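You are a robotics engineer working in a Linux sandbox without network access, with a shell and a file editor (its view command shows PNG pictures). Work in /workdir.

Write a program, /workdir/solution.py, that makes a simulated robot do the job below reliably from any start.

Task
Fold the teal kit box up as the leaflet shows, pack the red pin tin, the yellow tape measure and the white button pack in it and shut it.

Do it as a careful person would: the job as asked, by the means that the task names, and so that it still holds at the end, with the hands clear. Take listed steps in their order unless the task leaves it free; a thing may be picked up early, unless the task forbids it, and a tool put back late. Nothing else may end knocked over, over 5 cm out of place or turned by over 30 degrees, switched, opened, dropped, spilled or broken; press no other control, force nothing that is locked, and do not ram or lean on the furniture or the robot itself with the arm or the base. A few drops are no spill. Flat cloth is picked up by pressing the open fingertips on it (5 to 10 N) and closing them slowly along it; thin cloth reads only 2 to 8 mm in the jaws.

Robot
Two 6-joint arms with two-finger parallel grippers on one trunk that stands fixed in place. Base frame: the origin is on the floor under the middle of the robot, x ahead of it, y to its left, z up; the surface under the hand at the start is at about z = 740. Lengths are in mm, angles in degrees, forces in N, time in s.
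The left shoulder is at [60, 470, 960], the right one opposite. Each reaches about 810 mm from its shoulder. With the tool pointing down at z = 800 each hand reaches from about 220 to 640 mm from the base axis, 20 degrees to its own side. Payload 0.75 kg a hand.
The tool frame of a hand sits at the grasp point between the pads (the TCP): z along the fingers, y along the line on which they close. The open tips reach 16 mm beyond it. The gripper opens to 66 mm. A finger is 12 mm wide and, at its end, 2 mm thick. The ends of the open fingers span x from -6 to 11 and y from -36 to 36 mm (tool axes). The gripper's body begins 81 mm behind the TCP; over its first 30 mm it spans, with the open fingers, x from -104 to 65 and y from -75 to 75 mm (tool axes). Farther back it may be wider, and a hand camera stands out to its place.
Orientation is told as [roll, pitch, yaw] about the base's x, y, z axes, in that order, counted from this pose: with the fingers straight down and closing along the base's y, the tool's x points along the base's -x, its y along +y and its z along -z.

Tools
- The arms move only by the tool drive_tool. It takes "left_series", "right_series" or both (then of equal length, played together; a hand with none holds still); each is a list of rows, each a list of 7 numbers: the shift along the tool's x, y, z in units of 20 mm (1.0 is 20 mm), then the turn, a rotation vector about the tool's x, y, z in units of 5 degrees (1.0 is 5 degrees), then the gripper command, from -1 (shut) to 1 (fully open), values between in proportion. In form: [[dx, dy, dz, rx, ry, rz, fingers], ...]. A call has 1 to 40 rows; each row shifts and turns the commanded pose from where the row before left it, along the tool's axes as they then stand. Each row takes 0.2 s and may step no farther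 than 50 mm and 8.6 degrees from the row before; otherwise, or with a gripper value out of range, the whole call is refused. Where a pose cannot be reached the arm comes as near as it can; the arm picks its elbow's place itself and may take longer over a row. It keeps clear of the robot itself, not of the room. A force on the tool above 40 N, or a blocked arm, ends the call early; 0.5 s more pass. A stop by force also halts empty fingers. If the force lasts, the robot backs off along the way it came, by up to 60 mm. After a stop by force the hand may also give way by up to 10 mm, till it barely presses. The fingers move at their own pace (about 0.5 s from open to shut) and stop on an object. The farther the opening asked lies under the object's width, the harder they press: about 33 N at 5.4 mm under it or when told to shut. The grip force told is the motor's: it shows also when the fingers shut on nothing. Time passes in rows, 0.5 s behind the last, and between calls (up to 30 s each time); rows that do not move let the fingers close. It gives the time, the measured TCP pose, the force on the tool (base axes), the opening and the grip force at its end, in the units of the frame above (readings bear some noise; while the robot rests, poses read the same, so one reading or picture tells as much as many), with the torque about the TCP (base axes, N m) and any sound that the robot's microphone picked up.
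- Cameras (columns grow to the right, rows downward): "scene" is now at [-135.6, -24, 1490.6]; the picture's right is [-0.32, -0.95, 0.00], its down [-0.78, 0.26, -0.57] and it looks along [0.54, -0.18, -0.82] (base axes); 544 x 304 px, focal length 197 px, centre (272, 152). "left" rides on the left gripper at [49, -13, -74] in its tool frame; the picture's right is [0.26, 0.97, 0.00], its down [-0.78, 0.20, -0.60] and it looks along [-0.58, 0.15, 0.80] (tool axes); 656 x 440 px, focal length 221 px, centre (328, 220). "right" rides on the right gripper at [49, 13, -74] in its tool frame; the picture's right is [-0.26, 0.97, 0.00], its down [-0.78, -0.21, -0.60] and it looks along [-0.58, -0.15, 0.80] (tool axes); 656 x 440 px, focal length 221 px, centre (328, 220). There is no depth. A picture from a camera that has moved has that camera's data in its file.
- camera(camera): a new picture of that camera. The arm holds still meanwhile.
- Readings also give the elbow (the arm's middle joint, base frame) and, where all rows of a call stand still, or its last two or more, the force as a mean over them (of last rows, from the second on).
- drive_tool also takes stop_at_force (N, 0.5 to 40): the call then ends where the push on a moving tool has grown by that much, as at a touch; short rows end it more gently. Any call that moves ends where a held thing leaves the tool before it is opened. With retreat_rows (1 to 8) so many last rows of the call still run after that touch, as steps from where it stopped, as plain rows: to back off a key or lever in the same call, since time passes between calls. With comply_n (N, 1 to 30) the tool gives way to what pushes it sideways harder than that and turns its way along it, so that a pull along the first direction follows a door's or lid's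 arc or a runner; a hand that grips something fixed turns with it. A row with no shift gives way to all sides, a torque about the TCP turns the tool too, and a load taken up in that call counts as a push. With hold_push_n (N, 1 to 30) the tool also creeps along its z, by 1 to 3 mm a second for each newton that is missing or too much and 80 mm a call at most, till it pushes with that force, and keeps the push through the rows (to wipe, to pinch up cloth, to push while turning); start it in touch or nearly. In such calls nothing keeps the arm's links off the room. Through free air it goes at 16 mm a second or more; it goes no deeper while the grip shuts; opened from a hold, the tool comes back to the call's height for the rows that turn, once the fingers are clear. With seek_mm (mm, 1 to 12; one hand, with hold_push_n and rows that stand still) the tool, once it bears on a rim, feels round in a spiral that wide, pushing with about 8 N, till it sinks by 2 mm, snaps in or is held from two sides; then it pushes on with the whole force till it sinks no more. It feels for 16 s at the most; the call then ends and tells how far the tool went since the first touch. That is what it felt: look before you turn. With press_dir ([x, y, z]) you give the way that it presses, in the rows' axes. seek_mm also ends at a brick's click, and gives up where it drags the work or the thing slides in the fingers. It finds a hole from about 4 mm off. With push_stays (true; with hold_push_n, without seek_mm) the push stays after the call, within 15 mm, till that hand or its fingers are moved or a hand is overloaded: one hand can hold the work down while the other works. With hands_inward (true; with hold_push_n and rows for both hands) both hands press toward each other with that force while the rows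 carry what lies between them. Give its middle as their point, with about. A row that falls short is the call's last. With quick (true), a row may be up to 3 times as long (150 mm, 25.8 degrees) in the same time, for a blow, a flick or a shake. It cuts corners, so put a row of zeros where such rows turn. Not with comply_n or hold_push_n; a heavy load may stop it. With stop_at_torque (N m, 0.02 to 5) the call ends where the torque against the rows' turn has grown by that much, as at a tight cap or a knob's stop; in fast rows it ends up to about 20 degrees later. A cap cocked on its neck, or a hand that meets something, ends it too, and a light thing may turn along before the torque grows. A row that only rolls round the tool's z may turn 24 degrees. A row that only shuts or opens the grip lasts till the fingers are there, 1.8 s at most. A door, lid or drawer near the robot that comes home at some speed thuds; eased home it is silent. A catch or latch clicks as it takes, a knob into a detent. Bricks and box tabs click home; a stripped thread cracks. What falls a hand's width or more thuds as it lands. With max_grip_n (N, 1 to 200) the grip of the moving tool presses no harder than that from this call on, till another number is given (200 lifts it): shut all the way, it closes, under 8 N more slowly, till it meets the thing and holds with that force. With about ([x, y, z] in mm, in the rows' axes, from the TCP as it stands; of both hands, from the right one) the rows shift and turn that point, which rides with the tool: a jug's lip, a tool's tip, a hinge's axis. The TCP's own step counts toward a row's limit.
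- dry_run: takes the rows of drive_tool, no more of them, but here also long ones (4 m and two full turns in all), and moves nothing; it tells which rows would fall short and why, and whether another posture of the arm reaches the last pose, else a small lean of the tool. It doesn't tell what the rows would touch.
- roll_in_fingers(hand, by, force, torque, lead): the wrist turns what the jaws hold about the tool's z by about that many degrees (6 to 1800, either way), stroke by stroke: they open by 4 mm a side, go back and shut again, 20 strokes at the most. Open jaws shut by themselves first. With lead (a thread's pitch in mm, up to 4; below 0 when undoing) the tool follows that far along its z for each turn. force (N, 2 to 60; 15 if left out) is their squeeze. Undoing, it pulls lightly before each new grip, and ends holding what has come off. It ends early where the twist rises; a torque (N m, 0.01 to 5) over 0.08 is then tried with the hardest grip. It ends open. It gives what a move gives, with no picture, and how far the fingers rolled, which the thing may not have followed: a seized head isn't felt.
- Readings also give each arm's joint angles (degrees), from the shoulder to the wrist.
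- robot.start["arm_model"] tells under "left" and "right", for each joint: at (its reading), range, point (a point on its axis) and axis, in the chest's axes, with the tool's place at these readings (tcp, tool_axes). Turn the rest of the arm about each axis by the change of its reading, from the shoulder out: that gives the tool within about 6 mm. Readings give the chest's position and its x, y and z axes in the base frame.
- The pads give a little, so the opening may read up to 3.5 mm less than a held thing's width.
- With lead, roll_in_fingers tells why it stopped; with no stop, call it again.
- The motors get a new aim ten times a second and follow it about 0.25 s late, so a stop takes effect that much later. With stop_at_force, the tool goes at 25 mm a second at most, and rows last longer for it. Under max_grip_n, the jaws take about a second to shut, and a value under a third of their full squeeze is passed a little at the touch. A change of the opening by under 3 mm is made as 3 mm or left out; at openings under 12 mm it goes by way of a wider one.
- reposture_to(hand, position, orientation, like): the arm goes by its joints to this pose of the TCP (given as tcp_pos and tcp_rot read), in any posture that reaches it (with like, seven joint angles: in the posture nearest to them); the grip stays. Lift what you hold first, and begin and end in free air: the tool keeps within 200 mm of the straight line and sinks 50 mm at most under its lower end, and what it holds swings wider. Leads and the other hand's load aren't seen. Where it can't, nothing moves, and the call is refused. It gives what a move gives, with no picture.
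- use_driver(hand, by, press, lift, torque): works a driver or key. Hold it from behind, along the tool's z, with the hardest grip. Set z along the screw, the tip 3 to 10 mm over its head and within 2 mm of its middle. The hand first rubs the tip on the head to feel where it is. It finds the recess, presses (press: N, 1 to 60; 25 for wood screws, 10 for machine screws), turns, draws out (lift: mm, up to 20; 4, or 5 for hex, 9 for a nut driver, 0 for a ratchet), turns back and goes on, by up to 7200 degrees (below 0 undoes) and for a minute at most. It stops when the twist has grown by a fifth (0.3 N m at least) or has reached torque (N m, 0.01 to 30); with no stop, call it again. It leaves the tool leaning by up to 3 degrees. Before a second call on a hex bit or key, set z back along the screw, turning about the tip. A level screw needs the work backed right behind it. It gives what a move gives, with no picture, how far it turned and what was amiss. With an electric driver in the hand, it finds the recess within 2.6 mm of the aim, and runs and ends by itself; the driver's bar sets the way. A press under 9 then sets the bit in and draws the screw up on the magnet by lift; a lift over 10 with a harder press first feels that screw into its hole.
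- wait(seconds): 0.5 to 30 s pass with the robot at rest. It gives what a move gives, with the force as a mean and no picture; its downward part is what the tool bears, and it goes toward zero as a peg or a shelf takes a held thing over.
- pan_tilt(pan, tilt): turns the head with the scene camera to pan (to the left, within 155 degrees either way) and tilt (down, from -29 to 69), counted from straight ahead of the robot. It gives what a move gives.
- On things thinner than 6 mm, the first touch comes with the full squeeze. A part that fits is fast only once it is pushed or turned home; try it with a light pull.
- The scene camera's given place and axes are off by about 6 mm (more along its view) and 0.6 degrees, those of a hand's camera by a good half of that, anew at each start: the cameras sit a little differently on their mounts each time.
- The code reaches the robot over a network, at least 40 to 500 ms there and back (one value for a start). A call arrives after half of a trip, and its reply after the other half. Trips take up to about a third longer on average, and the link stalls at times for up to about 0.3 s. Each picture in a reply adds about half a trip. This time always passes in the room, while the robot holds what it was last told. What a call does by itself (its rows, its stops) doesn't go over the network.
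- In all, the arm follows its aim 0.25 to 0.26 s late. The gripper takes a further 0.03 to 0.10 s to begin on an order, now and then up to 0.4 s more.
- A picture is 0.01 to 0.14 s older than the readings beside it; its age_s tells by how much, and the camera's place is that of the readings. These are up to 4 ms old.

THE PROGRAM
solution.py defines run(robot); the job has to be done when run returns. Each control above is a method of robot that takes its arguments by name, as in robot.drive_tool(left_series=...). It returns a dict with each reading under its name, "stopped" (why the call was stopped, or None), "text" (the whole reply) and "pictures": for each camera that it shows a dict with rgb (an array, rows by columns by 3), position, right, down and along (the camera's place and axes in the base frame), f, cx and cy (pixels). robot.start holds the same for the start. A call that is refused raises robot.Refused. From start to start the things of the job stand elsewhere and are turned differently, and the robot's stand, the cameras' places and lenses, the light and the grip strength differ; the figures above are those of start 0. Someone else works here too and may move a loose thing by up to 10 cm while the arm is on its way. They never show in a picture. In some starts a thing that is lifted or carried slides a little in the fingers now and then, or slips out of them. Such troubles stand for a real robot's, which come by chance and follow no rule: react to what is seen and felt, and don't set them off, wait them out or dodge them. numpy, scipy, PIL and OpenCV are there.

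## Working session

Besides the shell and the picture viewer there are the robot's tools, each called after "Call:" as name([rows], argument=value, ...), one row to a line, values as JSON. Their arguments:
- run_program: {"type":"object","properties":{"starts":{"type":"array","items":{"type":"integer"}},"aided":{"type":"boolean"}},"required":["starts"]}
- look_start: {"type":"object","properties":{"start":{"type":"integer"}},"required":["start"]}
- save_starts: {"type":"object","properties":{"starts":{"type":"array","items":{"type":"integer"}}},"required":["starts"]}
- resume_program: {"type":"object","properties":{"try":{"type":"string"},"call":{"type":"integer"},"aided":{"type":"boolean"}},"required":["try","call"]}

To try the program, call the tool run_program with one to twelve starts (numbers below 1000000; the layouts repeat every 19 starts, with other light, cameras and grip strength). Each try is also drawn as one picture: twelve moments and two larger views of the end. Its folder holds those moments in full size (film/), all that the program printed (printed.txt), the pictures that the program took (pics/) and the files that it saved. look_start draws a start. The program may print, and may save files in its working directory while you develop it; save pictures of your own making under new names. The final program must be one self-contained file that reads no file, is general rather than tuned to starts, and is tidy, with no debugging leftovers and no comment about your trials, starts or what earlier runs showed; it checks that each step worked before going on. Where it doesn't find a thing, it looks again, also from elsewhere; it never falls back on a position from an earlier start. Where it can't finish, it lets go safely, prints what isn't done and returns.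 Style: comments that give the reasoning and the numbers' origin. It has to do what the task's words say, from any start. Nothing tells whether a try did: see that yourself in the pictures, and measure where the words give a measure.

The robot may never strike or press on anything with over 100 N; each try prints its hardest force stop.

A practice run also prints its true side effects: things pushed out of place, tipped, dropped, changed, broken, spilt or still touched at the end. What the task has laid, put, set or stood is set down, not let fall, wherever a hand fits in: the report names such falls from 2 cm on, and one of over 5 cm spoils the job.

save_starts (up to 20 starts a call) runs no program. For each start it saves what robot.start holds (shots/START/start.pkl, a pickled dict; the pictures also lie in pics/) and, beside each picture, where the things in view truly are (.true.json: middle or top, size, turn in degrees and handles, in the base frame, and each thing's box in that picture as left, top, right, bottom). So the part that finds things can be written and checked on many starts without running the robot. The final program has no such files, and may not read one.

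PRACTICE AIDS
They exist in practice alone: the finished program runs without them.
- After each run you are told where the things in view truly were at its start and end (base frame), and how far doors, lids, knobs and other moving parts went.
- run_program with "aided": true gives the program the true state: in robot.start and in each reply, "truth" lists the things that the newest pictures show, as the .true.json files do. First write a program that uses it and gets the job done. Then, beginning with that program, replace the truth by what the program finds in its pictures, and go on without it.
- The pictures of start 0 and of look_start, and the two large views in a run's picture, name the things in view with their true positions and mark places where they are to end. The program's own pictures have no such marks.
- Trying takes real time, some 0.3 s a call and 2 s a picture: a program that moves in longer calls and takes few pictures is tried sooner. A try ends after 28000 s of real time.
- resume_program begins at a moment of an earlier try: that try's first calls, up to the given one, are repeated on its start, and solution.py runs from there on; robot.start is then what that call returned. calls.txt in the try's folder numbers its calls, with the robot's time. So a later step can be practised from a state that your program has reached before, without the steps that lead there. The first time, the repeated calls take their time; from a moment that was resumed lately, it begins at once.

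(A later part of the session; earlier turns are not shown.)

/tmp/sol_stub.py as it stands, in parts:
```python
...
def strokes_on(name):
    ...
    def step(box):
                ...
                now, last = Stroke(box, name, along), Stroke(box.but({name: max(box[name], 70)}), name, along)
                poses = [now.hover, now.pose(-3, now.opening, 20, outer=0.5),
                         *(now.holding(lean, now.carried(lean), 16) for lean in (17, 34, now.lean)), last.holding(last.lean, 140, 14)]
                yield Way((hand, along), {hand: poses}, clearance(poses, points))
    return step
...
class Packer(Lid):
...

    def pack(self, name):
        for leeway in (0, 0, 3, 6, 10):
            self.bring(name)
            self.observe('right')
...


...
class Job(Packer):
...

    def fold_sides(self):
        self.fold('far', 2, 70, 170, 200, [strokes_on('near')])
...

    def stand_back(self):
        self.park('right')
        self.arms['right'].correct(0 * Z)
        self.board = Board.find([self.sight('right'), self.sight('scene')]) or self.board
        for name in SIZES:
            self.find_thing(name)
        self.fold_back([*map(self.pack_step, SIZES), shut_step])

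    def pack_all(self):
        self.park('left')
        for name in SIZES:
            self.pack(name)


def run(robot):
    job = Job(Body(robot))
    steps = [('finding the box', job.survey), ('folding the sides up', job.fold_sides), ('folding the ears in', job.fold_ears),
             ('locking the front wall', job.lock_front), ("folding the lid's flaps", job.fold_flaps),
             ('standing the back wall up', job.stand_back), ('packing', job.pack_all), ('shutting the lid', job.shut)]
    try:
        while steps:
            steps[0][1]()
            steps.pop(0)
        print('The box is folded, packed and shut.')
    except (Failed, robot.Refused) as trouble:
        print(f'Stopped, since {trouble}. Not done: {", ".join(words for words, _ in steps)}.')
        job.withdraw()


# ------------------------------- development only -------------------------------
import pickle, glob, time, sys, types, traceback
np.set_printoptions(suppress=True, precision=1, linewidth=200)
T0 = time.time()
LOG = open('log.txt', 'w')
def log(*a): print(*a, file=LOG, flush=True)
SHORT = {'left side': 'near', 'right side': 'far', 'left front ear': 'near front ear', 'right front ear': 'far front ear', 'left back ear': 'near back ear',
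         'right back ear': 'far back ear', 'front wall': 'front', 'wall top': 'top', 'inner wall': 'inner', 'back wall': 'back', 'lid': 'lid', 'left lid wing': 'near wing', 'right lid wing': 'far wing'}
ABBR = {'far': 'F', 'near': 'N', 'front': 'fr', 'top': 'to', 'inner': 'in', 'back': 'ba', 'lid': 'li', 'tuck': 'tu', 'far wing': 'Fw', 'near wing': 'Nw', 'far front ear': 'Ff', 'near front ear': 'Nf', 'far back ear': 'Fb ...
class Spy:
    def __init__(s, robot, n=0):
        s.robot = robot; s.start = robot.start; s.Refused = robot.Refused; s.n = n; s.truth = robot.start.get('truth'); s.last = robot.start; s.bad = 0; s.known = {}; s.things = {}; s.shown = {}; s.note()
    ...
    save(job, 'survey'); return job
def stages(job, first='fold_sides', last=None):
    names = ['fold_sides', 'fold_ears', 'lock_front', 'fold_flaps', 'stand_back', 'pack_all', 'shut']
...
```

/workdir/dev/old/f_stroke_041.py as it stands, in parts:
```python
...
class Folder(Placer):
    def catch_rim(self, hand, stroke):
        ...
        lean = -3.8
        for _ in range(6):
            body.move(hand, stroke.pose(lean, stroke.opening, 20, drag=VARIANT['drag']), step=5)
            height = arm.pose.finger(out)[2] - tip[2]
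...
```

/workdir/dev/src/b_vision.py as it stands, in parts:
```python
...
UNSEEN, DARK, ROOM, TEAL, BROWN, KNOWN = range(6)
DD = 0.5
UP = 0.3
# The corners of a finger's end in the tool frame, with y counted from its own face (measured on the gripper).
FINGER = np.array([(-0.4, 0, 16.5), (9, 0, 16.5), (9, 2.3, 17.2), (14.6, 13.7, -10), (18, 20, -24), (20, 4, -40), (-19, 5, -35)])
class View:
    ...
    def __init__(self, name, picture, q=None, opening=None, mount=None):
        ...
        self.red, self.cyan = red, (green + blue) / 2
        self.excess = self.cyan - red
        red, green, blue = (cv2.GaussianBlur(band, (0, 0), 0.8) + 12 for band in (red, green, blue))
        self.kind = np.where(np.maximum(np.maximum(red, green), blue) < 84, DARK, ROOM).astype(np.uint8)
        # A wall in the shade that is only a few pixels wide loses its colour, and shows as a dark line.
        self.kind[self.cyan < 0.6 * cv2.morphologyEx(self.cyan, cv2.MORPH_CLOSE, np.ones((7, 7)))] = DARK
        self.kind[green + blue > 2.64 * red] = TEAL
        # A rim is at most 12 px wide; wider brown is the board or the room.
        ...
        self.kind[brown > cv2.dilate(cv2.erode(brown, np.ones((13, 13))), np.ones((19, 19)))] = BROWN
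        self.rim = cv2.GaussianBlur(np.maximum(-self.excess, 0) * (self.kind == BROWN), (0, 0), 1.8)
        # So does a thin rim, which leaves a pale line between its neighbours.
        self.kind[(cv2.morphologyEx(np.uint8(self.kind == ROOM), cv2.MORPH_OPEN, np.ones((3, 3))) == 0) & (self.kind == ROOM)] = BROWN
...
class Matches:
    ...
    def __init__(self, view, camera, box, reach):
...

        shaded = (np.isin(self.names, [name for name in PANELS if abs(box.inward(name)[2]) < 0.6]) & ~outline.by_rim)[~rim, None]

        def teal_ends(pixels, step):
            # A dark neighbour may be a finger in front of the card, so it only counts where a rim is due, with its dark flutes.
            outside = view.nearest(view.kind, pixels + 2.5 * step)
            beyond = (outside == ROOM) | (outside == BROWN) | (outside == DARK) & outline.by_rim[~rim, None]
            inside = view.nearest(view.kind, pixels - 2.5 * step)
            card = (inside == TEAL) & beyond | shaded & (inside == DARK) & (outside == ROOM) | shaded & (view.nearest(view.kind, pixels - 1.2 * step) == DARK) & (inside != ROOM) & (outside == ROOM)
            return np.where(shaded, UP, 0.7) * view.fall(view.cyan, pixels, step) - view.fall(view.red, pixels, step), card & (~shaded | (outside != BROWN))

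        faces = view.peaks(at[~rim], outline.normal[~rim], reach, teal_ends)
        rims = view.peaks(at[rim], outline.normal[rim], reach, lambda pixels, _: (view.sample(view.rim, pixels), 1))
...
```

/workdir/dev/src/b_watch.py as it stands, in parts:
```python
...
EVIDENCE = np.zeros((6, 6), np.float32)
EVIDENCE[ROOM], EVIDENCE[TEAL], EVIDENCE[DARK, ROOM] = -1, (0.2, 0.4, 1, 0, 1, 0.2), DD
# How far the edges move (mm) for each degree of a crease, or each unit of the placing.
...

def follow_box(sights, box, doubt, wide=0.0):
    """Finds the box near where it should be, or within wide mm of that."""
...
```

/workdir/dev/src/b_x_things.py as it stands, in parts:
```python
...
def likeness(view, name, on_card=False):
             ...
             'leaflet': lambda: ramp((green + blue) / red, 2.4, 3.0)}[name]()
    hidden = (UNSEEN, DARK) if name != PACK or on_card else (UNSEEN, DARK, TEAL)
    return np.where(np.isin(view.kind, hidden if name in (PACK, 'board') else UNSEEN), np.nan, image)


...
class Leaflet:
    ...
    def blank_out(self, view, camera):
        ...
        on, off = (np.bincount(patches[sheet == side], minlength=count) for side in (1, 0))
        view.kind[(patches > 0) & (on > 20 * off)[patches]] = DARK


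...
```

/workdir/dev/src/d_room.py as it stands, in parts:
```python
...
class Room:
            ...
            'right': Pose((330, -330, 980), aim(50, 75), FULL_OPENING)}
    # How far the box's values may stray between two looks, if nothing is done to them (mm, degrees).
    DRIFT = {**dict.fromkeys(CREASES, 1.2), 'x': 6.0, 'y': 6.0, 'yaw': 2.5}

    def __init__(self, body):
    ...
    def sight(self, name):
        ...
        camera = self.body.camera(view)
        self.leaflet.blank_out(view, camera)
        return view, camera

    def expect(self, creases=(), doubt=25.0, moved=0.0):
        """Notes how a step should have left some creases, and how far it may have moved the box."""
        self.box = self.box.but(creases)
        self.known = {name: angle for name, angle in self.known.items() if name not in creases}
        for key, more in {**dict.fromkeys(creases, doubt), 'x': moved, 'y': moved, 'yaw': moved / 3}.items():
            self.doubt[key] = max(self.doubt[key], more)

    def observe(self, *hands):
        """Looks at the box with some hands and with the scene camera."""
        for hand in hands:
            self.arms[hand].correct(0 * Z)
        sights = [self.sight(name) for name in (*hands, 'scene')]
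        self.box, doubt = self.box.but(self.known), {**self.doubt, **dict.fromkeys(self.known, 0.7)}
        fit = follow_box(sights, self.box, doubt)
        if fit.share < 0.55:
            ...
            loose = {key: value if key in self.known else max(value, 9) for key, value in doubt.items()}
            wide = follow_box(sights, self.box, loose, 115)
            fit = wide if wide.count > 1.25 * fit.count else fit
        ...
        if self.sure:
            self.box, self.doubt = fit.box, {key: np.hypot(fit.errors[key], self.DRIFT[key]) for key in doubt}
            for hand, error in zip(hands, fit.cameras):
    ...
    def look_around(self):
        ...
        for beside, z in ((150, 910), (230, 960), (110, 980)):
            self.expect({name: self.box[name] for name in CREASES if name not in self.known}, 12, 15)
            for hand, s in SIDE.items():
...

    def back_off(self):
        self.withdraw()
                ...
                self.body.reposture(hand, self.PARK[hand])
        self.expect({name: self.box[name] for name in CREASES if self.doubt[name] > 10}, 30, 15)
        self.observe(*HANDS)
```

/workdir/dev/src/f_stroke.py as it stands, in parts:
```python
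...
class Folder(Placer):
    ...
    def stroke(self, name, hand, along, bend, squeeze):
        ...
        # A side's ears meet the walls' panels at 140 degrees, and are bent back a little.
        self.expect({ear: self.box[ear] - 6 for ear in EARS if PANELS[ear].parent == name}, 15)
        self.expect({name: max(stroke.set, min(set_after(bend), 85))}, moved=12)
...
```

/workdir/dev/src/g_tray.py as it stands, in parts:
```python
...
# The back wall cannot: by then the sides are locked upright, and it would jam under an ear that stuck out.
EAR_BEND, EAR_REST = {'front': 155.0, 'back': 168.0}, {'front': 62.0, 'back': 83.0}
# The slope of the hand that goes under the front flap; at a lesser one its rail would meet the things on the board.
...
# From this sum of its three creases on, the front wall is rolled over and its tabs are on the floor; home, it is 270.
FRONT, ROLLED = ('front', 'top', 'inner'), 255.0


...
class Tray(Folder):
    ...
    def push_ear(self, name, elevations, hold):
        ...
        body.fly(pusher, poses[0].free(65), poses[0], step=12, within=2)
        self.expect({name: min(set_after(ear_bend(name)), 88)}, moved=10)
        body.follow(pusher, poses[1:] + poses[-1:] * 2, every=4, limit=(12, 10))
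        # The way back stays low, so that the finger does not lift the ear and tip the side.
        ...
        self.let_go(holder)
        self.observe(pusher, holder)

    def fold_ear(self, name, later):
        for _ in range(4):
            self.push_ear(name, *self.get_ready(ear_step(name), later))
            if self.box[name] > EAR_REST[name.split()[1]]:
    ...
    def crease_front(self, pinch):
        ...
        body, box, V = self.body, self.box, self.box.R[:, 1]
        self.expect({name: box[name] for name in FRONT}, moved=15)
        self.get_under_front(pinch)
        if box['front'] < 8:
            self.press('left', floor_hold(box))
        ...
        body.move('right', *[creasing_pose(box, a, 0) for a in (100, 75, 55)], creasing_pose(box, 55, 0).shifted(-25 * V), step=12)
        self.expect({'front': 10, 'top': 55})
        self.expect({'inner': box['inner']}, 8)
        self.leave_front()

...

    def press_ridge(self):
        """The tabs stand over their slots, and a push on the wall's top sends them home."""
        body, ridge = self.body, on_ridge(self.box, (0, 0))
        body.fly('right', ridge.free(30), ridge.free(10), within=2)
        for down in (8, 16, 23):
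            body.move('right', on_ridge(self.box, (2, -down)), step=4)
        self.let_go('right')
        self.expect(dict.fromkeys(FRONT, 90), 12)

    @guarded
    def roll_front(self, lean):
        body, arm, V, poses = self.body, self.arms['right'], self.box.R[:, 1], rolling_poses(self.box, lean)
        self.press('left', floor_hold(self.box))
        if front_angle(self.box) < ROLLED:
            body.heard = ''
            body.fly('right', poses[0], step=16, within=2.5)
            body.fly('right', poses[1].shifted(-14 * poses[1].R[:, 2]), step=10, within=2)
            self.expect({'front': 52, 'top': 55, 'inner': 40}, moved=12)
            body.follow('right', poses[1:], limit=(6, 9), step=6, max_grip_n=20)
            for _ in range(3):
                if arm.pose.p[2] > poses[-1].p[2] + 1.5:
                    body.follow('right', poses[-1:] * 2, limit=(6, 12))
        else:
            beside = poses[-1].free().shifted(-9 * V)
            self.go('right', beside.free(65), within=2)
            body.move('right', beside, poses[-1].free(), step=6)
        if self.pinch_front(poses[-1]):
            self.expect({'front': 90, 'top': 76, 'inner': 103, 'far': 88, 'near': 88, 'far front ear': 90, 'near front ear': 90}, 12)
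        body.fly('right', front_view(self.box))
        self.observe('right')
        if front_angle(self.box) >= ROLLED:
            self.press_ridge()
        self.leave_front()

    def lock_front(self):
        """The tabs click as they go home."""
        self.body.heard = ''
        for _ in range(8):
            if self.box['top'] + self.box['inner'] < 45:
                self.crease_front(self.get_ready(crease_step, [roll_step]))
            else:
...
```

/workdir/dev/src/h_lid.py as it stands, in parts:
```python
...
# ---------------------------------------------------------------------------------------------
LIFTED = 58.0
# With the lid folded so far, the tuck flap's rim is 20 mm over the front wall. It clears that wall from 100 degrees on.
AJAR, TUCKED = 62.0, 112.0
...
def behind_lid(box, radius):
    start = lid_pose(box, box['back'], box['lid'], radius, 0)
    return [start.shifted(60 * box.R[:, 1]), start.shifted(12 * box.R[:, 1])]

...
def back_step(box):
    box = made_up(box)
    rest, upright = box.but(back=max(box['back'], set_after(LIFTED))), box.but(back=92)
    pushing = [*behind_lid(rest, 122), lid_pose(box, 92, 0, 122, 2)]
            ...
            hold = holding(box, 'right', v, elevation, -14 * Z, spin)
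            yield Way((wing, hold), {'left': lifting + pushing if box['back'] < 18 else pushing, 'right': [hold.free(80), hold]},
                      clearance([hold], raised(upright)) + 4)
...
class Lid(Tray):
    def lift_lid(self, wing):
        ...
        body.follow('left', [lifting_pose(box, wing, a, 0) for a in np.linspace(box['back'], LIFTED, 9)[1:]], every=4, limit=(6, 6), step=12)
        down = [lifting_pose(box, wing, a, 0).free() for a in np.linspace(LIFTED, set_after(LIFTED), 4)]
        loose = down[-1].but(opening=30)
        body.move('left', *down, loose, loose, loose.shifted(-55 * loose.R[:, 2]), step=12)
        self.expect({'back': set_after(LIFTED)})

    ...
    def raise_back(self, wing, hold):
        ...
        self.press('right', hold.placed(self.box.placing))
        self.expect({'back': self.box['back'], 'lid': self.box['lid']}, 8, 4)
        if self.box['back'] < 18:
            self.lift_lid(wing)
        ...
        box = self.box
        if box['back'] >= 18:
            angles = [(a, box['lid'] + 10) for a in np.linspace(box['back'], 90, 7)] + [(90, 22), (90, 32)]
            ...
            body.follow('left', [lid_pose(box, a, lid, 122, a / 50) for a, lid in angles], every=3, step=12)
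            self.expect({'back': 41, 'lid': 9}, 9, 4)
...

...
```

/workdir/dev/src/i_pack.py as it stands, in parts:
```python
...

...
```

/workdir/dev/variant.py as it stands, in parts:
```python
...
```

```bash
cd /workdir/dev; python3 - <<'EOF'
exec(open('/workdir/dev/ed.py').read())
# vision tidy
sub('src/b_vision.py',"DD = 0.5\nUP = 0.3\n","")
between('src/b_vision.py',"        shaded = (np.isin(self.names","        faces = view.peaks(","""        shaded = (np.isin(self.names, [name for name in PANELS if abs(box.inward(name)[2]) < 0.6]) & ~outline.by_rim)[~rim, None]

        def teal_ends(pixels, step):
            inside, close, outside = (view.nearest(view.kind, pixels + shift * step) for shift in (-2.5, -1.2, 2.5))
            # A dark neighbour may be a finger in front of the card, so it only counts where a rim is due, with its dark flutes.
            teal = (inside == TEAL) & ((outside == ROOM) | (outside == BROWN) & ~shaded | (outside == DARK) & outline.by_rim[~rim, None])
            dark = shaded & (outside == ROOM) & ((inside == DARK) | (close == DARK) & (inside != ROOM))
            # The less its own colour counts, the less the edge of an upright wall is mixed up with that of the lit floor behind it.
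            return np.where(shaded, 0.3, 0.7) * view.fall(view.cyan, pixels, step) - view.fall(view.red, pixels, step), teal | dark

""")
sub('src/b_vision.py',"""        self.excess = self.cyan - red
""","")
sub('src/b_vision.py',"np.maximum(-self.excess, 0) * (self.kind == BROWN)","np.maximum(self.red - self.cyan, 0) * (self.kind == BROWN)")
sub('src/b_vision.py',"        # So does a thin rim, which leaves a pale line between its neighbours.","        # A thin rim loses its colour too, and leaves a pale line between its neighbours.")
sub('src/b_watch.py',"0.2), DD","0.2), 0.5")
between('src/b_watch.py',"def follow_box(",None,'''def follow_box(sights, box, doubt, outcomes=(), wide=0.0):
    """Finds the box near where it should be, or within wide mm of that. The outcomes are other angles that its creases may well have."""
    loose = {part for name in CREASES if doubt[name] > 10 for part in hanging_on(name)}
    found = search(sights, box, doubt, PLACE, [name for name in PANELS if name not in loose], least=wide)
    # Upright walls show little of their colour and can mislead the search, so the box may as well have stayed where it was.
    starts = [found, box] if length((found.placing - box.placing) * [1, 1, LEVERS['yaw']]) > 7 and not wide else [found]
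    fits = [fit_creases(sights, start, doubt, loose) for start in starts]
    # Most often a step leaves the creases just as it should, which a search among half hidden panels may miss.
    narrow = {**doubt, **{name: min(doubt[name], 4) for name in CREASES}}
    for creases in ({}, *outcomes) if loose else ():
        fits += [fit_box(sights, start.but(creases), narrow) for start in starts]
    # An edge point that is due and does not show counts against a fit, but less than one that shows counts for it.
    return max(fits, key=lambda fit: fit.count * (1.4 - 0.4 / max(fit.share, 0.01)))
''')
sub('src/d_room.py',"""    # How far the box's values may stray between two looks, if nothing is done to them (mm, degrees).
    DRIFT = {**dict.fromkeys(CREASES, 1.2), 'x': 6.0, 'y': 6.0, 'yaw': 2.5}
""","""    # How far the box's values may stray between two looks, if nothing is done to them (mm, degrees). An ear is
    # often hidden or seen edge on, so no one look is trusted with it.
    DRIFT = {**dict.fromkeys(CREASES, 1.2), **dict.fromkeys(EARS, 11.0), 'x': 6.0, 'y': 6.0, 'yaw': 2.5}
""")
sub('src/d_room.py',"""        self.leaflet.blank_out(view, camera)
        return view, camera
""","""        self.leaflet.blank_out(view, camera)
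        # The blank may lie partly behind the deck, whose edge is not to be taken for its own.
        deck = np.array([(x, y, DECK[1]) for x in (-60, DECK[0] + 6) for y in (-620, 620)])
        cv2.fillConvexPoly(view.kind, shape_in(view, camera, deck), UNSEEN)
        return view, camera
""")
sub('src/d_room.py',"""    def observe(self, *hands):
""","""    def settle(self, creases):
        self.known.update(creases)
        self.box = self.box.but(creases)

    def observe(self, *hands, outcomes=()):
""")
sub('src/d_room.py',"fit = follow_box(sights, self.box, doubt)","fit = follow_box(sights, self.box, doubt, outcomes)")
sub('src/d_room.py',"wide = follow_box(sights, self.box, loose, 115)","wide = follow_box(sights, self.box, loose, outcomes, 115)")
sub('src/d_room.py',"""        self.expect({name: self.box[name] for name in CREASES if self.doubt[name] > 10}, 30, 15)
        self.observe(*HANDS)
""","""        # The hands' cameras may see little from here, so what was in doubt stays so till the next look.
        doubted = [name for name in CREASES if self.doubt[name] > 10 and name not in self.known]
        self.expect({name: self.box[name] for name in doubted}, 30, 15)
        self.observe(*HANDS, outcomes=outcomes)
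        self.expect({name: self.box[name] for name in doubted}, 20, 10)
        self.body.looked = False
""")
sub('src/d_room.py',"    def back_off(self):","    def back_off(self, outcomes=()):")
sub('spy.py',"def spy_observe(self, *hands):\n    FITS.clear(); _observe(self, *hands);","def spy_observe(self, *hands, **kw):\n    FITS.clear(); _observe(self, *hands, **kw);")
sub('stub.py',"def observe(self, *hands):","def observe(self, *hands, **kw):")
sub('stub.py',"self.body.heard += 'click'","self.body.heard += 'click click'")
# strokes
sub('src/f_stroke.py',"self.expect({ear: self.box[ear] - 6 for ear in EARS if PANELS[ear].parent == name}, 15)","self.expect({ear: min(self.box[ear], -15) for ear in EARS if PANELS[ear].parent == name}, 18)")
EOF
grep -n "locked" src/*.py r_res.py
```

```text
src/d_room.py:111:        # The creases whose angles are known better than a picture shows them: untouched, finished or locked.
src/g_tray.py:7:# The back wall cannot: by then the sides are locked upright, and it would jam under an ear that stuck out.
src/h_lid.py:12:    """The box as it will be once its front is locked and the lid's flaps are folded."""
r_res.py:5:    job.locked = ('far', 'near', *FRONT, 'far front ear', 'near front ear')Traceback (most recent call last):
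  File "<stdin>", line 67, in <module>
  File "<string>", line 2, in sub
AssertionError: ('/workdir/dev/spy.py', 'def spy_observe(self, *hands):\n    FITS.clear(); _observe(self, *hands);')
```

```bash
cd /workdir/dev; grep -H -i "heard" /workdir/runs/0[45]*/log.txt | sed 's/.*runs.//; s/.log.txt//' | cut -c1-90 | awk '{print}' | head -60; grep -n "spy_observe" -A1 spy.py | cut -c1-150; cat ed.py
```

```text
050_start130:   ! 394 ['heard: click, click']
052_start31:   ! 312 ['heard: click, click']
052_start33:   ! 499 ['heard: click, click']
052_start47:   ! 380 ['heard: click, click']
059_start38:   ! 738 ['heard: click, click']
059_start46:   ! 535 ['heard: click, click']
059_start51:   ! 476 ['heard: click, click']
059_start66:   ! 424 ['heard: click, click']
def sub(f,a,b,n=1):
    f='/workdir/dev/'+f; s=open(f).read(); assert s.count(a)>=1,(f,a); assert n!=1 or s.count(a)==1,(f,a,s.count(a)); open(f,'w').write(s.replace(a,b))
def between(f,a,b,new):
    f='/workdir/dev/'+f; s=open(f).read(); assert s.count(a)==1,(f,a,s.count(a)); i=s.index(a); j=s.index(b,i+len(a)) if b else len(s); open(f,'w').write(s[:i]+new+s[j:])
```

```bash
cd /workdir/dev; python3 - <<'EOF'
exec(open('/workdir/dev/ed.py').read())
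s=open('spy.py').read(); import re
print([l[:80] for l in s.split('\n') if 'observe' in l])
EOF
grep -n "observe" truth.py | cut -c1-200
```

```text
[]
6:_observe = Room.observe
7:def spy_observe(self, *hands):
8:    FITS.clear(); _observe(self, *hands); r = self.body.robot; st = r.state()
17:Room.observe = spy_observe
```

```bash
cd /workdir/dev; python3 - <<'EOF'
exec(open('/workdir/dev/ed.py').read())
sub('truth.py',"def spy_observe(self, *hands):\n    FITS.clear(); _observe(self, *hands);","def spy_observe(self, *hands, **kw):\n    FITS.clear(); _observe(self, *hands, **kw);")
sub('stub.py',"def observe(self, *hands):","def observe(self, *hands, **kw):")
sub('stub.py',"    if self.box['top'] == 90: self.body.heard += 'click'\n","")
sub('stub.py',"Tray.pinch_front = lambda s, a: _pinch(s, a) or True","Tray.pinch_front = lambda s, a: (_pinch(s, a), setattr(s.body, 'heard', 'click click'))")
sub('src/f_stroke.py',"self.expect({ear: self.box[ear] - 6 for ear in EARS if PANELS[ear].parent == name}, 15)","self.expect({ear: min(self.box[ear], -15) for ear in EARS if PANELS[ear].parent == name}, 18)")
between('src/d_room.py',"    def expect(self","    def settle(",'''    def expect(self, creases=(), doubt=25.0, moved=0.0):
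        """Notes how a step should have left some creases, and how far it may have moved the box."""
        self.box = self.box.but(creases)
        self.known = {name: angle for name, angle in self.known.items() if name not in creases}
        self.doubt.update(dict.fromkeys(creases, doubt))
        for key, more in zip(PLACE, (moved, moved, moved / 3)):
            self.doubt[key] = max(self.doubt[key], more)

    def distrust(self, names, doubt, moved=0.0):
        """Notes that some creases may have been bent a little in passing."""
        self.doubt.update({name: max(self.doubt[name], doubt) for name in names})
        self.expect(moved=moved)

''')
sub('src/d_room.py',"self.expect({name: self.box[name] for name in CREASES if name not in self.known}, 12, 15)","self.distrust(CREASES, 12, 15)")
sub('src/d_room.py',"    def back_off(self, outcomes=()):","    def back_off(self):")
between('src/d_room.py',"        doubted = [name for name in CREASES","        self.body.looked = False",'''        doubted = [name for name in CREASES if self.doubt[name] > 10]
        self.distrust(doubted, 25, 15)
        self.observe(*HANDS)
        self.distrust(doubted, 20, 10)
''')
sub('src/d_room.py',"""{key: np.hypot(fit.errors[key], self.DRIFT[key]) for key in doubt}""","""{key: np.hypot(fit.errors[key], self.DRIFT[key] * (key not in self.known)) for key in doubt}""")
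# tray
sub('src/g_tray.py',"{'front': 62.0, 'back': 83.0}","{'front': 62.0, 'back': 80.0}")
sub('src/g_tray.py',"""        self.expect({name: min(set_after(ear_bend(name)), 88)}, moved=10)
""","""        self.expect({name: 91}, moved=10)
        self.distrust([PANELS[name].parent], 9)
""")
sub('src/g_tray.py',"""        self.observe(pusher, holder)

""","""        self.observe(pusher, holder)
        if self.sure and self.box[name] > 80:
            self.settle({name: 91})

""")
sub('src/g_tray.py',"""        self.expect({name: box[name] for name in FRONT}, moved=15)
""","""        self.expect({name: box[name] for name in FRONT}, moved=15)
        self.distrust(('far', 'near'), 7)
""")
sub('src/g_tray.py',"""        self.expect({'front': 10, 'top': 55})
        self.expect({'inner': box['inner']}, 8)
""","""        self.expect({'front': 9, 'top': 57}, 15)
        self.expect({'inner': 0}, 3)
""")
between('src/g_tray.py',"    def press_ridge(self):",None,'''    def press_ridge(self):
        """A push on the wall's top sends tabs home that stand over their slots, and lays the top level."""
        body, ridge = self.body, on_ridge(self.box, (0, 0))
        body.fly('right', ridge.free(30), ridge.free(10), within=2)
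        for down in (8, 16, 23):
            body.move('right', on_ridge(self.box, (2, -down)), step=4)
        self.let_go('right')

    def tabs_home(self):
        """Both tabs click as they go home; from then on the tray is square."""
        home = self.body.heard.count('click') > 1
        if home:
            self.settle(dict.fromkeys(LOCKED, 89.5))
        return home

    @guarded
    def roll_front(self, lean):
        body, arm, V, poses = self.body, self.arms['right'], self.box.R[:, 1], rolling_poses(self.box, lean)
        self.press('left', floor_hold(self.box))
        self.distrust(('far', 'near'), 6, 12)
        if front_angle(self.box) < ROLLED:
            body.fly('right', poses[0], step=16, within=2.5)
            body.fly('right', poses[1].shifted(-14 * poses[1].R[:, 2]), step=10, within=2)
            self.expect({'front': 48, 'inner': 15})
            self.expect({'top': 59}, 6)
            body.follow('right', poses[1:], limit=(6, 9), step=6, max_grip_n=20)
            for _ in range(3):
                if arm.pose.p[2] > poses[-1].p[2] + 1.5:
                    body.follow('right', poses[-1:] * 2, limit=(6, 12))
        else:
            beside = poses[-1].free().shifted(-9 * V)
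            self.go('right', beside.free(65), within=2)
            body.move('right', beside, poses[-1].free(), step=6)
        self.expect(STUCK if self.pinch_front(poses[-1]) else SPRUNG, 12)
        self.tabs_home()
        body.fly('right', front_view(self.box))
        self.observe('right', outcomes=() if self.tabs_home() else (STUCK, SPRUNG))
        if front_angle(self.box) >= ROLLED:
            self.press_ridge()
        if not self.tabs_home():
            self.distrust(FRONT, 12)
        self.leave_front()

    def lock_front(self):
        self.body.heard = ''
        for _ in range(8):
            if self.box['top'] + self.box['inner'] < 45:
                self.crease_front(self.get_ready(crease_step, [roll_step]))
            else:
                self.roll_front(self.get_ready(roll_step))
            if self.tabs_home():
                return
        raise Failed('the front wall does not lock')
''')
sub('src/g_tray.py',"""FRONT, ROLLED = ('front', 'top', 'inner'), 255.0
""","""FRONT, ROLLED = ('front', 'top', 'inner'), 250.0
LOCKED = ('far', 'near', *FRONT, 'far front ear', 'near front ear')
# If the tabs miss their slots, the rolled wall either sticks on the floor or springs open again.
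STUCK, SPRUNG = dict(zip(FRONT, (90, 72, 106))), dict(zip(FRONT, (51, 59, 46)))
""")
# lid
sub('src/h_lid.py',"""LIFTED = 58.0
""","""# The lid is lifted so far, and its weight then lets it sink to about RAISED. From LOWEST on a hand fits under it.
LIFTED, RAISED, LOWEST = 60.0, 21.0, 15.0
""")
sub('src/h_lid.py',"start.shifted(60 * box.R[:, 1]), start.shifted(12","start.shifted(72 * box.R[:, 1]), start.shifted(12")
sub('src/h_lid.py',"max(box['back'], set_after(LIFTED))","max(box['back'], RAISED)")
sub('src/h_lid.py',"if box['back'] < 18 else pushing","if box['back'] < LOWEST else pushing")
sub('src/h_lid.py',"np.linspace(LIFTED, set_after(LIFTED), 4)","np.linspace(LIFTED, RAISED + 4, 4)")
sub('src/h_lid.py',"self.expect({'back': set_after(LIFTED)})","self.expect({'back': RAISED}, 11)\n        self.distrust([wing], 4)")
sub('src/h_lid.py',"""        self.expect({'back': self.box['back'], 'lid': self.box['lid']}, 8, 4)
        if self.box['back'] < 18:""","""        self.expect({'back': self.box['back']}, 11, 4)
        if self.box['back'] < LOWEST:""")
sub('src/h_lid.py',"        if box['back'] >= 18:","        if box['back'] >= LOWEST:")
sub('src/h_lid.py',"            self.expect({'back': 41, 'lid': 9}, 9, 4)\n","            self.expect({'back': 40, 'lid': 9}, 11, 4)\n            self.distrust(['tuck'], 9)\n")
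sub('src/h_lid.py',"if self.box['back'] < 18 and (again","if self.box['back'] < LOWEST and (again")
sub('src/h_lid.py',"self.expect({'back': 89, 'lid': 91, 'tuck': 89})\n        self.observe(*HANDS)","self.expect({'back': 88, 'lid': 93, 'tuck': 86})\n        self.observe(*HANDS, outcomes=[{'back': 45, 'lid': 45, 'tuck': 60}])")
sub('src/h_lid.py',"if self.box['back'] + self.box['lid'] > 170 and self.box['lid'] > 84:","if self.box['back'] + self.box['lid'] > 170:")
s=open('y3.py').read()
s=s.replace("cands=[(f.box.state,f.count,f.share) for fs in DBG for f in fs],","").replace("DBG.clear(); ","")
open('y3.py','w').write(s)
EOF
sed -n '/def observe/,/def look_around/p' src/d_room.py
```

```text
    def observe(self, *hands, outcomes=()):
        """Looks at the box with some hands and with the scene camera."""
        for hand in hands:
            self.arms[hand].correct(0 * Z)
        sights = [self.sight(name) for name in (*hands, 'scene')]
        self.box, doubt = self.box.but(self.known), {**self.doubt, **dict.fromkeys(self.known, 0.7)}
        fit = follow_box(sights, self.box, doubt, outcomes)
        if fit.share < 0.55:
            # Someone may have moved the box by 10 cm, or a step has not gone as it should.
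            loose = {key: value if key in self.known else max(value, 9) for key, value in doubt.items()}
            wide = follow_box(sights, self.box, loose, outcomes, 115)
            fit = wide if wide.count > 1.25 * fit.count else fit
        self.sure, self.body.looked = fit.share > 0.3 and fit.count > 25, True
        if self.sure:
            self.box, self.doubt = fit.box, {key: np.hypot(fit.errors[key], self.DRIFT[key] * (key not in self.known)) for key in doubt}
            for hand, error in zip(hands, fit.cameras):
                self.arms[hand].correct(np.clip(error[:3] + np.cross(np.radians(error[3:]), 150 * self.arms[hand].goal.R[:, 2]), -6, 6))

    def look_around(self):
```

```bash
cd /workdir/dev; cat room.py; cat > /tmp/r4.py <<'EOF'
exec(open('/workdir/dev/room.py').read())
job=setup(10)
for P,name in (((312,280,-20),'far'),((378,360,-20),'near'),((372,420,-25),'near')):
  for ang in (0,25,50,80):
    job.box=Box(dict(zip(PLACE,P))).but({name:ang,**({'far':82} if name=='near' else {})})
    m,way=job.choose(strokes_on(name)); hand,along=way.settings; s=Stroke(job.box,name,along); a=job.arms[hand]
    print(P,name,ang,round(m),way.settings,[ (l,)+tuple(np.round(a.joints(s.holding(l,s.carried(l),16))[3:5]).astype(int).tolist()) for l in (0,17,25,34,38,42,46,50) if l<=s.lean+1], np.round(a.joints(s.holding(s.lean,170,14))[3:5]))
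EOF
python3 /tmp/r4.py
```

```text
import sys; ARGS=sys.argv[1:]; sys.argv=['x']
exec(open('/workdir/dev/stub.py').read())
def setup(n):
    global JOB
    robot = Kin(n); JOB = job = Job(Body(Spy(robot)))
    for a in job.arms.values(): a.lag[:] = 0
    job.box = Box(dict(zip(('x', 'y', 'yaw'), TP[n][:3]))); T = job.body.robot.things
    T.setdefault('box leaflet', dict(centre=(632, 147, 0) if n == 16 else (max(TP[n][0] + 247, 570), 140, 0), yaw=-90))
    if 'notions board' not in T: T['notions board'] = dict(centre=(vec(*T['red pin tin']['centre']) + T['white button pack']['centre']) / 2, yaw=T['red pin tin']['yaw'] - 3)
    t = T['box leaflet']; job.leaflet = Leaflet(vec(*t['centre']) - rot(Z, t['yaw'] + 90) @ X * 96, t['yaw'] + 90); job.ly=t['yaw']+90
    t = T.get('notions board'); job.board = Board(t['centre'], t['yaw']); job.by=t['yaw']
    return job
def best(job, step, P):
    ly = job.lying_margin(job.box, P); P, ly = P[ly > -4], ly[ly > -4]
    m = np.minimum(job.rate(step, P)[0], ly); return P, m
(312, 280, -20) far 0 3 ('left', 0) [(0, 0, 43), (17, -14, 19), (25, -47, 10), (34, -127, 13), (38, -140, 19), (42, -147, 25), (46, -150, 32), (50, -153, 40)] [-154.   46.]
(312, 280, -20) far 25 4 ('left', 0) [(0, 0, 43), (17, -14, 19), (25, -52, 9), (34, -130, 14), (38, -142, 20), (42, -148, 27), (46, -151, 34), (50, -153, 41)] [-154.   46.]
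(312, 280, -20) far 50 4 ('left', -55) [(0, 0, 40), (17, -9, 14), (25, -67, 4), (34, -160, 15), (38, -164, 22), (42, -166, 30), (46, -168, 38), (50, -168, 46)] [-168.   50.]
(312, 280, -20) far 80 8 ('left', 0) [(0, 0, 39), (17, -18, 16), (25, -66, 9), (34, -134, 16), (38, -143, 23), (42, -148, 29)] [-150.   35.]
(378, 360, -20) near 0 10 ('left', 55) [(0, 0, 21), (17, -4, 45), (25, -5, 55), (34, -5, 66), (38, -6, 71), (42, -6, 75), (46, -6, 80), (50, -6, 84)] [-6. 85.]
(378, 360, -20) near 25 11 ('left', 55) [(0, 0, 22), (17, -4, 46), (25, -5, 56), (34, -5, 67), (38, -6, 71), (42, -6, 76), (46, -6, 81), (50, -6, 85)] [-6. 85.]
(378, 360, -20) near 50 11 ('left', 55) [(0, 0, 23), (17, -4, 47), (25, -5, 57), (34, -5, 68), (38, -5, 73), (42, -5, 78), (46, -6, 82), (50, -6, 87)] [-6. 87.]
(378, 360, -20) near 80 12 ('left', 0) [(0, 0, 25), (17, 0, 48), (25, 0, 59), (34, 0, 70), (38, 0, 75), (42, 0, 79)] [-0. 80.]
(372, 420, -25) near 0 11 ('left', 55) [(0, 0, 22), (17, -11, 43), (25, -13, 53), (34, -14, 64), (38, -15, 68), (42, -15, 73), (46, -15, 77), (50, -16, 81)] [-15.  82.]
(372, 420, -25) near 25 11 ('left', 55) [(0, 0, 22), (17, -11, 44), (25, -13, 54), (34, -14, 64), (38, -14, 69), (42, -15, 73), (46, -15, 78), (50, -15, 82)] [-15.  82.]
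(372, 420, -25) near 50 11 ('left', 55) [(0, 0, 23), (17, -10, 45), (25, -12, 55), (34, -13, 66), (38, -14, 70), (42, -14, 75), (46, -14, 79), (50, -15, 84)] [-14.  84.]
(372, 420, -25) near 80 12 ('left', 0) [(0, 0, 23), (17, -6, 45), (25, -7, 55), (34, -8, 66), (38, -8, 71), (42, -8, 76)] [-8. 76.]
```

```bash
cd /workdir/dev; python3 - <<'EOF'
exec(open('/workdir/dev/ed.py').read())
sub('src/f_stroke.py',"""                poses = [now.hover, now.pose(-3, now.opening, 20, outer=0.5),
                         *(now.holding(lean, now.carried(lean), 16) for lean in (17, 34, now.lean)), last.holding(last.lean, 140, 14)]
""","""                # The leans lie close together, since the wrist may come near to straight at any of them.
                poses = [now.hover, now.pose(-3, now.opening, 20, outer=0.5),
                         *(now.holding(lean, now.carried(lean), 16) for lean in (10, 19, 27, 35, 43, now.lean)), last.holding(last.lean, 140, 14)]
""")
EOF
./build.sh spy.py truth.py variant.py r.py; cp ../solution.py /tmp/sol_stub.py; sed -i 's/, go_on=True//' /tmp/sol_stub.py; (python3 stub.py 10 1 6 > /tmp/a.txt 2>&1 & python3 stub.py 18 0 7 > /tmp/b.txt 2>&1; wait); cat /tmp/a.txt /tmp/b.txt | grep -v ^done | cut -c1-400 | sed 's/, /,/g'
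```

```text
10 foot 481 t 1093 pics 165 cpu 30 [273. 165. -20.] [[288,220,-20],[318,280,-20],[330,280,-20],[378,360,-20],[294,180,-10],[360,120,5],[294,140,0],[360,120,10],[270,0,-20],[270,0,-25],[306,0,-10]] {} worst [('stroke',0),('stroke',0),('stroke',-1)]
1 foot 467 t 1060 pics 153 cpu 22 [302. 161.  16.] [[306,320,16],[372,380,-25],[288,180,-5],[354,120,5],[336,60,5],[348,60,5],[324,160,-15],[318,100,-10]] {} worst [('ear_st',1)]
6 foot 484 t 1047 pics 147 cpu 26 [287.  42. -17.] [[294,160,-17],[330,220,-17],[384,300,-15],[294,180,-10],[354,100,0],[366,100,-5],[366,80,-5]] {} worst []
18 foot 485 t 1124 pics 165 cpu 23 [282. 136. -15.] [[282,160,-15],[330,300,-15],[372,420,-25],[288,180,-5],[372,140,10],[348,120,5],[348,220,10],[348,120,15],[360,120,10],[372,80,10],[396,40,5]] {} worst [('stroke',-3),('stroke',0)]
0 foot 487 t 1062 pics 157 cpu 24 [278. 157.   0.] [[318,160,0],[330,200,0],[378,320,-20],[294,180,-10],[366,120,5],[324,120,-5],[330,80,0],[270,-40,-25],[306,20,-10]] {} worst []
7 foot 471 t 1080 pics 157 cpu 24 [293.  81.  -5.] [[300,160,-5],[306,180,-5],[324,220,-5],[366,380,-30],[288,180,-5],[360,120,10],[366,40,10],[300,180,-20],[312,80,-10]] {} worst [('stroke',2),('ear_st',-1)]
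```

```bash
cd /workdir/runs; for r in $(ls | cut -d_ -f1 | sort -u | tail -24); do n=$(ls -d ${r}_* | wc -l); echo -n "$r n=$n: "; for d in ${r}_*; do tail -n 3 $d/printed.txt | grep -o 't [0-9]* wall [0-9]*' | tr '\n' ';'; done | cut -c1-200; echo; done
```

```text
038 n=1: 
039 n=1: 
040 n=8: 
041 n=4: 
042 n=3: 
043 n=6: 
044 n=5: 
045 n=1: 
046 n=1: 
047 n=5: 
048 n=1: 
049 n=1: 
050 n=1: 
051 n=12: 
052 n=12: 
053 n=2: 
054 n=2: 
055 n=1: 
056 n=1: t 1174 wall 5264;

057 n=1: t 1386 wall 1705;

058 n=1: t 1311 wall 1062;

059 n=12: t 1483 wall 5172;t 2099 wall 6772;t 926 wall 3307;t 1972 wall 6722;t 1909 wall 6529;t 1024 wall 3494;t 1638 wall 5778;t 1479 wall 5109;t 1469 wall 5176;t 2098 wall 6662;t 1806 wall 6621;t 1958 wall 68

060 n=1: 
061 n=1: 
```

```bash
cd /workdir/dev; python3 - <<'EOF'
exec(open('/workdir/dev/ed.py').read())
between('src/j_job.py',"    def fold_sides(self):",None,'''    def stand_back(self):
        """The box is not slid with things in it, so it first goes where there is room for packing and shutting too."""
        self.park('right')
        self.arms['right'].correct(0 * Z)
        self.board = Board.find([self.sight('right'), self.sight('scene')]) or self.board
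        for name in SIZES:
            self.find_thing(name)
        self.fold_back([*map(self.pack_step, SIZES), shut_step])

    def steps(self):
        """The job's steps in their order: what each is called, its method, and what that is given.
        The lid's flaps are creased while it still lies on the table, which then backs them."""
        ears, flaps = [*map(ear_step, EARS), crease_step, roll_step], [strokes_on('near wing'), strokes_on('tuck')]
        return [('finding the box', self.survey),
                ('folding the far side', self.fold, 'far', 2, 70, 170, 200, [strokes_on('near')]),
                ('folding the near side', self.fold, 'near', 2, 70, 170, 200, ears[:1]),
                *((f'folding the {name}', self.fold_ear, name, ears[i + 1:]) for i, name in enumerate(EARS)),
                ('locking the front wall', self.lock_front),
                ('folding the far wing', self.fold, 'far wing', 2, 80, 165, 24, flaps),
                ('folding the near wing', self.fold, 'near wing', 2, 80, 165, 24, flaps[1:]),
                ('folding the tuck flap', self.fold, 'tuck', 1, 45, 115, 24, []),
                ('standing the back wall up', self.stand_back),
                *((f'packing the {name}', self.pack, name) for name in SIZES),
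                ('shutting the lid', self.shut)]

    def do(self, step, *settings):
        """A step that fails is begun once more, with the hands drawn back and after a fresh look at the box."""
        try:
            step(*settings)
        except (Failed, self.body.robot.Refused):
            if self.board is None:
                raise
            self.back_off()
            self.sure = False
            step(*settings)


def run(robot):
    job = Job(Body(robot))
    steps = job.steps()
    try:
        while steps:
            job.do(*steps[0][1:])
            steps.pop(0)
        print('The box is folded, packed and shut.')
    except (Failed, robot.Refused) as trouble:
        print(f'Stopped, since {trouble}. Not done: {", ".join(step[0] for step in steps)}.')
        job.withdraw()
''')
sub('src/j_job.py',"            if self.board is None:","            if not (self.leaflet and self.board):")
sub('src/i_pack.py',"""    def pack(self, name):
""","""    def pack(self, name):
        self.park('left')
""")
sub('src/g_tray.py',"""        self.body.heard = ''
        for _ in range(8):
""","""        for _ in range(6):
""")
between('truth.py',"def stages(",None,'''def stages(job, first=1, last=None):
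    _do = job.back_off
    for i, (words, step, *a) in list(enumerate(job.steps()))[first:last]:
        def logged(*a):
            try: step(*a)
            except Failed as e: log('FAILED', words, repr(e)); print('retry', words, repr(e)[:60], end='; '); raise
        try:
            job.do(logged, *a); save(job, f'{i}')
        except Exception as e:
            log(traceback.format_exc()); print('failed in', words, repr(e)[:70], end=' '); break
        finally: pickle.dump(PICS, open('pics.pkl', 'wb'))
    else: print('done', end=' ')
    print('t', round(job.body.reply['t']), 'wall', round(time.time() - T0))
''')
sub('stub.py',"    Refused = Exception\n","    Refused = ZeroDivisionError\n")
open('variant.py','w').write("VARIANT = dict(limit=2150, wall=2900, help=False)\n")
EOF
./build.sh spy.py truth.py variant.py r.py; cp ../solution.py /tmp/sol_stub.py;  (python3 stub.py 11 > /tmp/a.txt 2>&1 & python3 - <<'EOF'
__name__='x'; exec(open('/workdir/dev/y1.py').read())
# calibration and the finding of things with the changed classes
import types
for s in (46,51,67):
    P=load(s,'059'); n=next(i for i,p in enumerate(P) if p['name']=='scene'); ref=P[-1]
    V=[view_of(p) for p in P[:n+1]]; V=V[:-2]+V[-1:]
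    box=Box(dict(zip(PLACE,ref['frame'][1]+[5,-5,1]))); cals,se,b,ms=calibrate(V,box)
    print(s,b.placing,ref['frame'],[(len(m),np.median(abs(m)).round(2).item()) for m in ms]); print(np.abs(cals['left'].values[:6]-ref['cal']['left'][:6]).max(),np.abs(cals['right'].values[:6]-ref['cal']['right'][:6]).max())
EOF
wait); cat /tmp/a.txt | cut -c1-300; grep -h CALIB /workdir/runs/059_start{46,51,67}/log.txt
```

```text
46 [341.3 163.9  -4.8] (array([341., 162.,  -5.]), array([341.5, 164.5,  -4.9])) [(206, 0.11), (172, 0.2), (184, 0.23), (149, 0.14), (175, 0.25), (245, 0.14), (167, 0.19), (160, 0.17), (185, 0.2), (227, 0.16), (261, 0.08)]
0.07823446622203512 0.06774282111785171
51 [370.4 157.9   1. ] (array([374., 157.,   1.]), array([370.7, 157.9,   1. ])) [(201, 0.16), (161, 0.19), (195, 0.1), (165, 0.14), (176, 0.22), (238, 0.17), (170, 0.26), (139, 0.39), (190, 0.18), (214, 0.1), (343, 0.11)]
0.022724640076240078 0.07890202470170232
67 [274.7 166.6 -20.2] (array([273., 165., -20.]), array([274.6, 166.5, -20.2])) [(179, 0.12), (168, 0.15), (155, 0.17), (75, 0.16), (131, 0.16), (211, 0.1), (116, 0.09), (74, 0.15), (158, 0.18), (191, 0.09), (249, 0.19)]
0.08559284035210732 0.05490704706060384
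done t 948 wall 17
11 foot 605 t 948 pics 125 cpu 17 [454.  84.   8.] [[432, 100, 8], [396, 80, -15], [384, 60, -5]] {} worst []
CALIBRATE [341.5 164.5  -4.9] [(206, 0.1), (173, 0.19), (186, 0.18), (149, 0.12), (175, 0.24), (242, 0.11), (167, 0.14), (159, 0.18), (185, 0.17), (227, 0.12), (264, 0.08)]
CALIBRATE [370.7 157.9   1. ] [(199, 0.12), (162, 0.17), (197, 0.09), (165, 0.1), (176, 0.23), (238, 0.15), (169, 0.33), (139, 0.44), (191, 0.15), (214, 0.1), (343, 0.11)]
CALIBRATE [274.6 166.5 -20.2] [(179, 0.1), (169, 0.13), (156, 0.16), (76, 0.14), (131, 0.16), (211, 0.09), (116, 0.09), (74, 0.13), (159, 0.15), (191, 0.09), (249, 0.23)]
```

```bash
cd /workdir/dev; cat > /tmp/t5.py <<'EOF'
import sys; OLD=sys.argv[1]=='old'
__name__='x'; exec(open('/workdir/dev/y1.py').read())
if OLD: exec(open('/workdir/dev/old/src_ctx16/b_vision.py').read())
for s in (46,51,66):
    P=[p for p in load(s,'059') if any(w in p['who'] for w in('find_thing','reach_for','stand_back')) and 'observe' not in p['who'] and p['name']=='right']; out=[]
    for p in P:
        v=view_of(p); c=camera_of(p,v); t=p['things'][PACK]; xy,y=seen(p,t['centre'],t['yaw']); z=t['foot_top_z'][0]; inside=z<746
        px=v.project(c,vec(*xy,z))
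        if not(0<px[0]<656 and 0<px[1]<440): continue
        th,sh=Thing.find(PACK,[(v,c)],lambda P:np.full(len(P),z),(*xy,y),(30,30,30),inside); out.append(f"{'i' if inside else ''}{sh:.2f}/{length(th.foot[:2]-xy):.0f}")
    print(s,*out)
EOF
(python3 /tmp/t5.py old > /tmp/a.txt & python3 /tmp/t5.py new > /tmp/b.txt; wait); cat /tmp/a.txt /tmp/b.txt
```

```text
46 1.06/4 1.03/4 1.04/5 1.00/5 0.72/4 0.51/11 0.88/2 1.11/5 1.00/1 1.00/1 i1.00/3
51 1.18/8 1.19/9 1.21/8 1.19/9 1.33/5 1.00/6 0.79/5 i1.00/3
66 1.24/8 1.22/8 1.09/8 1.11/7 1.09/6 1.06/5 0.68/3 0.68/7 0.26/47 0.93/6 0.60/9 i0.56/5
46 1.01/4 1.03/4 1.04/5 1.00/5 0.72/4 0.58/5 0.88/2 1.11/5 1.00/1 1.00/1 i1.00/3
51 0.57/7 0.58/7 0.57/6 0.50/6 1.09/5 1.00/6 0.78/6 i1.00/6
66 1.19/6 1.19/6 1.09/8 1.11/7 1.09/6 1.04/5 0.68/3 0.68/7 0.26/47 0.93/6 0.60/9 i0.56/5
```

```bash
cd /workdir/dev; python3 - <<'EOF'
exec(open('/workdir/dev/ed.py').read())
sub('src/b_vision.py',"""        # A wall in the shade that is only a few pixels wide loses its colour, and shows as a dark line.
        self.kind[self.cyan < 0.6 * cv2.morphologyEx(self.cyan, cv2.MORPH_CLOSE, np.ones((7, 7)))] = DARK
""","")
sub('src/b_vision.py',"""        # A thin rim loses its colour too, and leaves a pale line between its neighbours.
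""","""        self.black = self.kind == DARK
        # What is only a few pixels wide loses its colour. A wall in the shade then shows as a dark line, and a rim as a pale one.
        self.kind[(self.cyan < 0.6 * cv2.morphologyEx(self.cyan, cv2.MORPH_CLOSE, np.ones((7, 7)))) & (self.kind == ROOM)] = DARK
""")
sub('src/b_x_things.py',"""    hidden = (UNSEEN, DARK) if name != PACK or on_card else (UNSEEN, DARK, TEAL)
    return np.where(np.isin(view.kind, hidden if name in (PACK, 'board') else UNSEEN), np.nan, image)
""","""    hidden = (view.kind == UNSEEN) | view.black & (name in (PACK, 'board')) | (view.kind == TEAL) & (name == PACK and not on_card)
    return np.where(hidden, np.nan, image)
""")
sub('src/b_x_things.py',"""        view.kind[(patches > 0) & (on > 20 * off)[patches]] = DARK
""","""        drawings = (patches > 0) & (on > 20 * off)[patches]
        view.kind[drawings] = UNSEEN
""")
sub('src/b_x_things.py',"""        drawings = (patches > 0) & (on > 20 * off)[patches]
        view.kind[drawings] = UNSEEN
""","""        view.kind[(patches > 0) & (on > 20 * off)[patches]] = UNSEEN
""")
EOF
python3 /tmp/t5.py new; ./build.sh spy.py truth.py variant.py r.py; cp -r src old/src_ctx17a
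```

```text
46 1.06/4 1.03/4 1.04/5 1.00/5 0.72/4 0.51/11 0.88/2 1.11/5 1.00/1 1.00/1 i1.00/3
51 1.18/8 1.19/9 1.21/8 1.19/9 1.33/5 1.00/6 0.79/5 i1.00/3
66 1.24/8 1.22/8 1.09/8 1.11/7 1.09/6 1.06/5 0.68/3 0.68/7 0.26/47 0.93/6 0.60/9 i0.56/5
```

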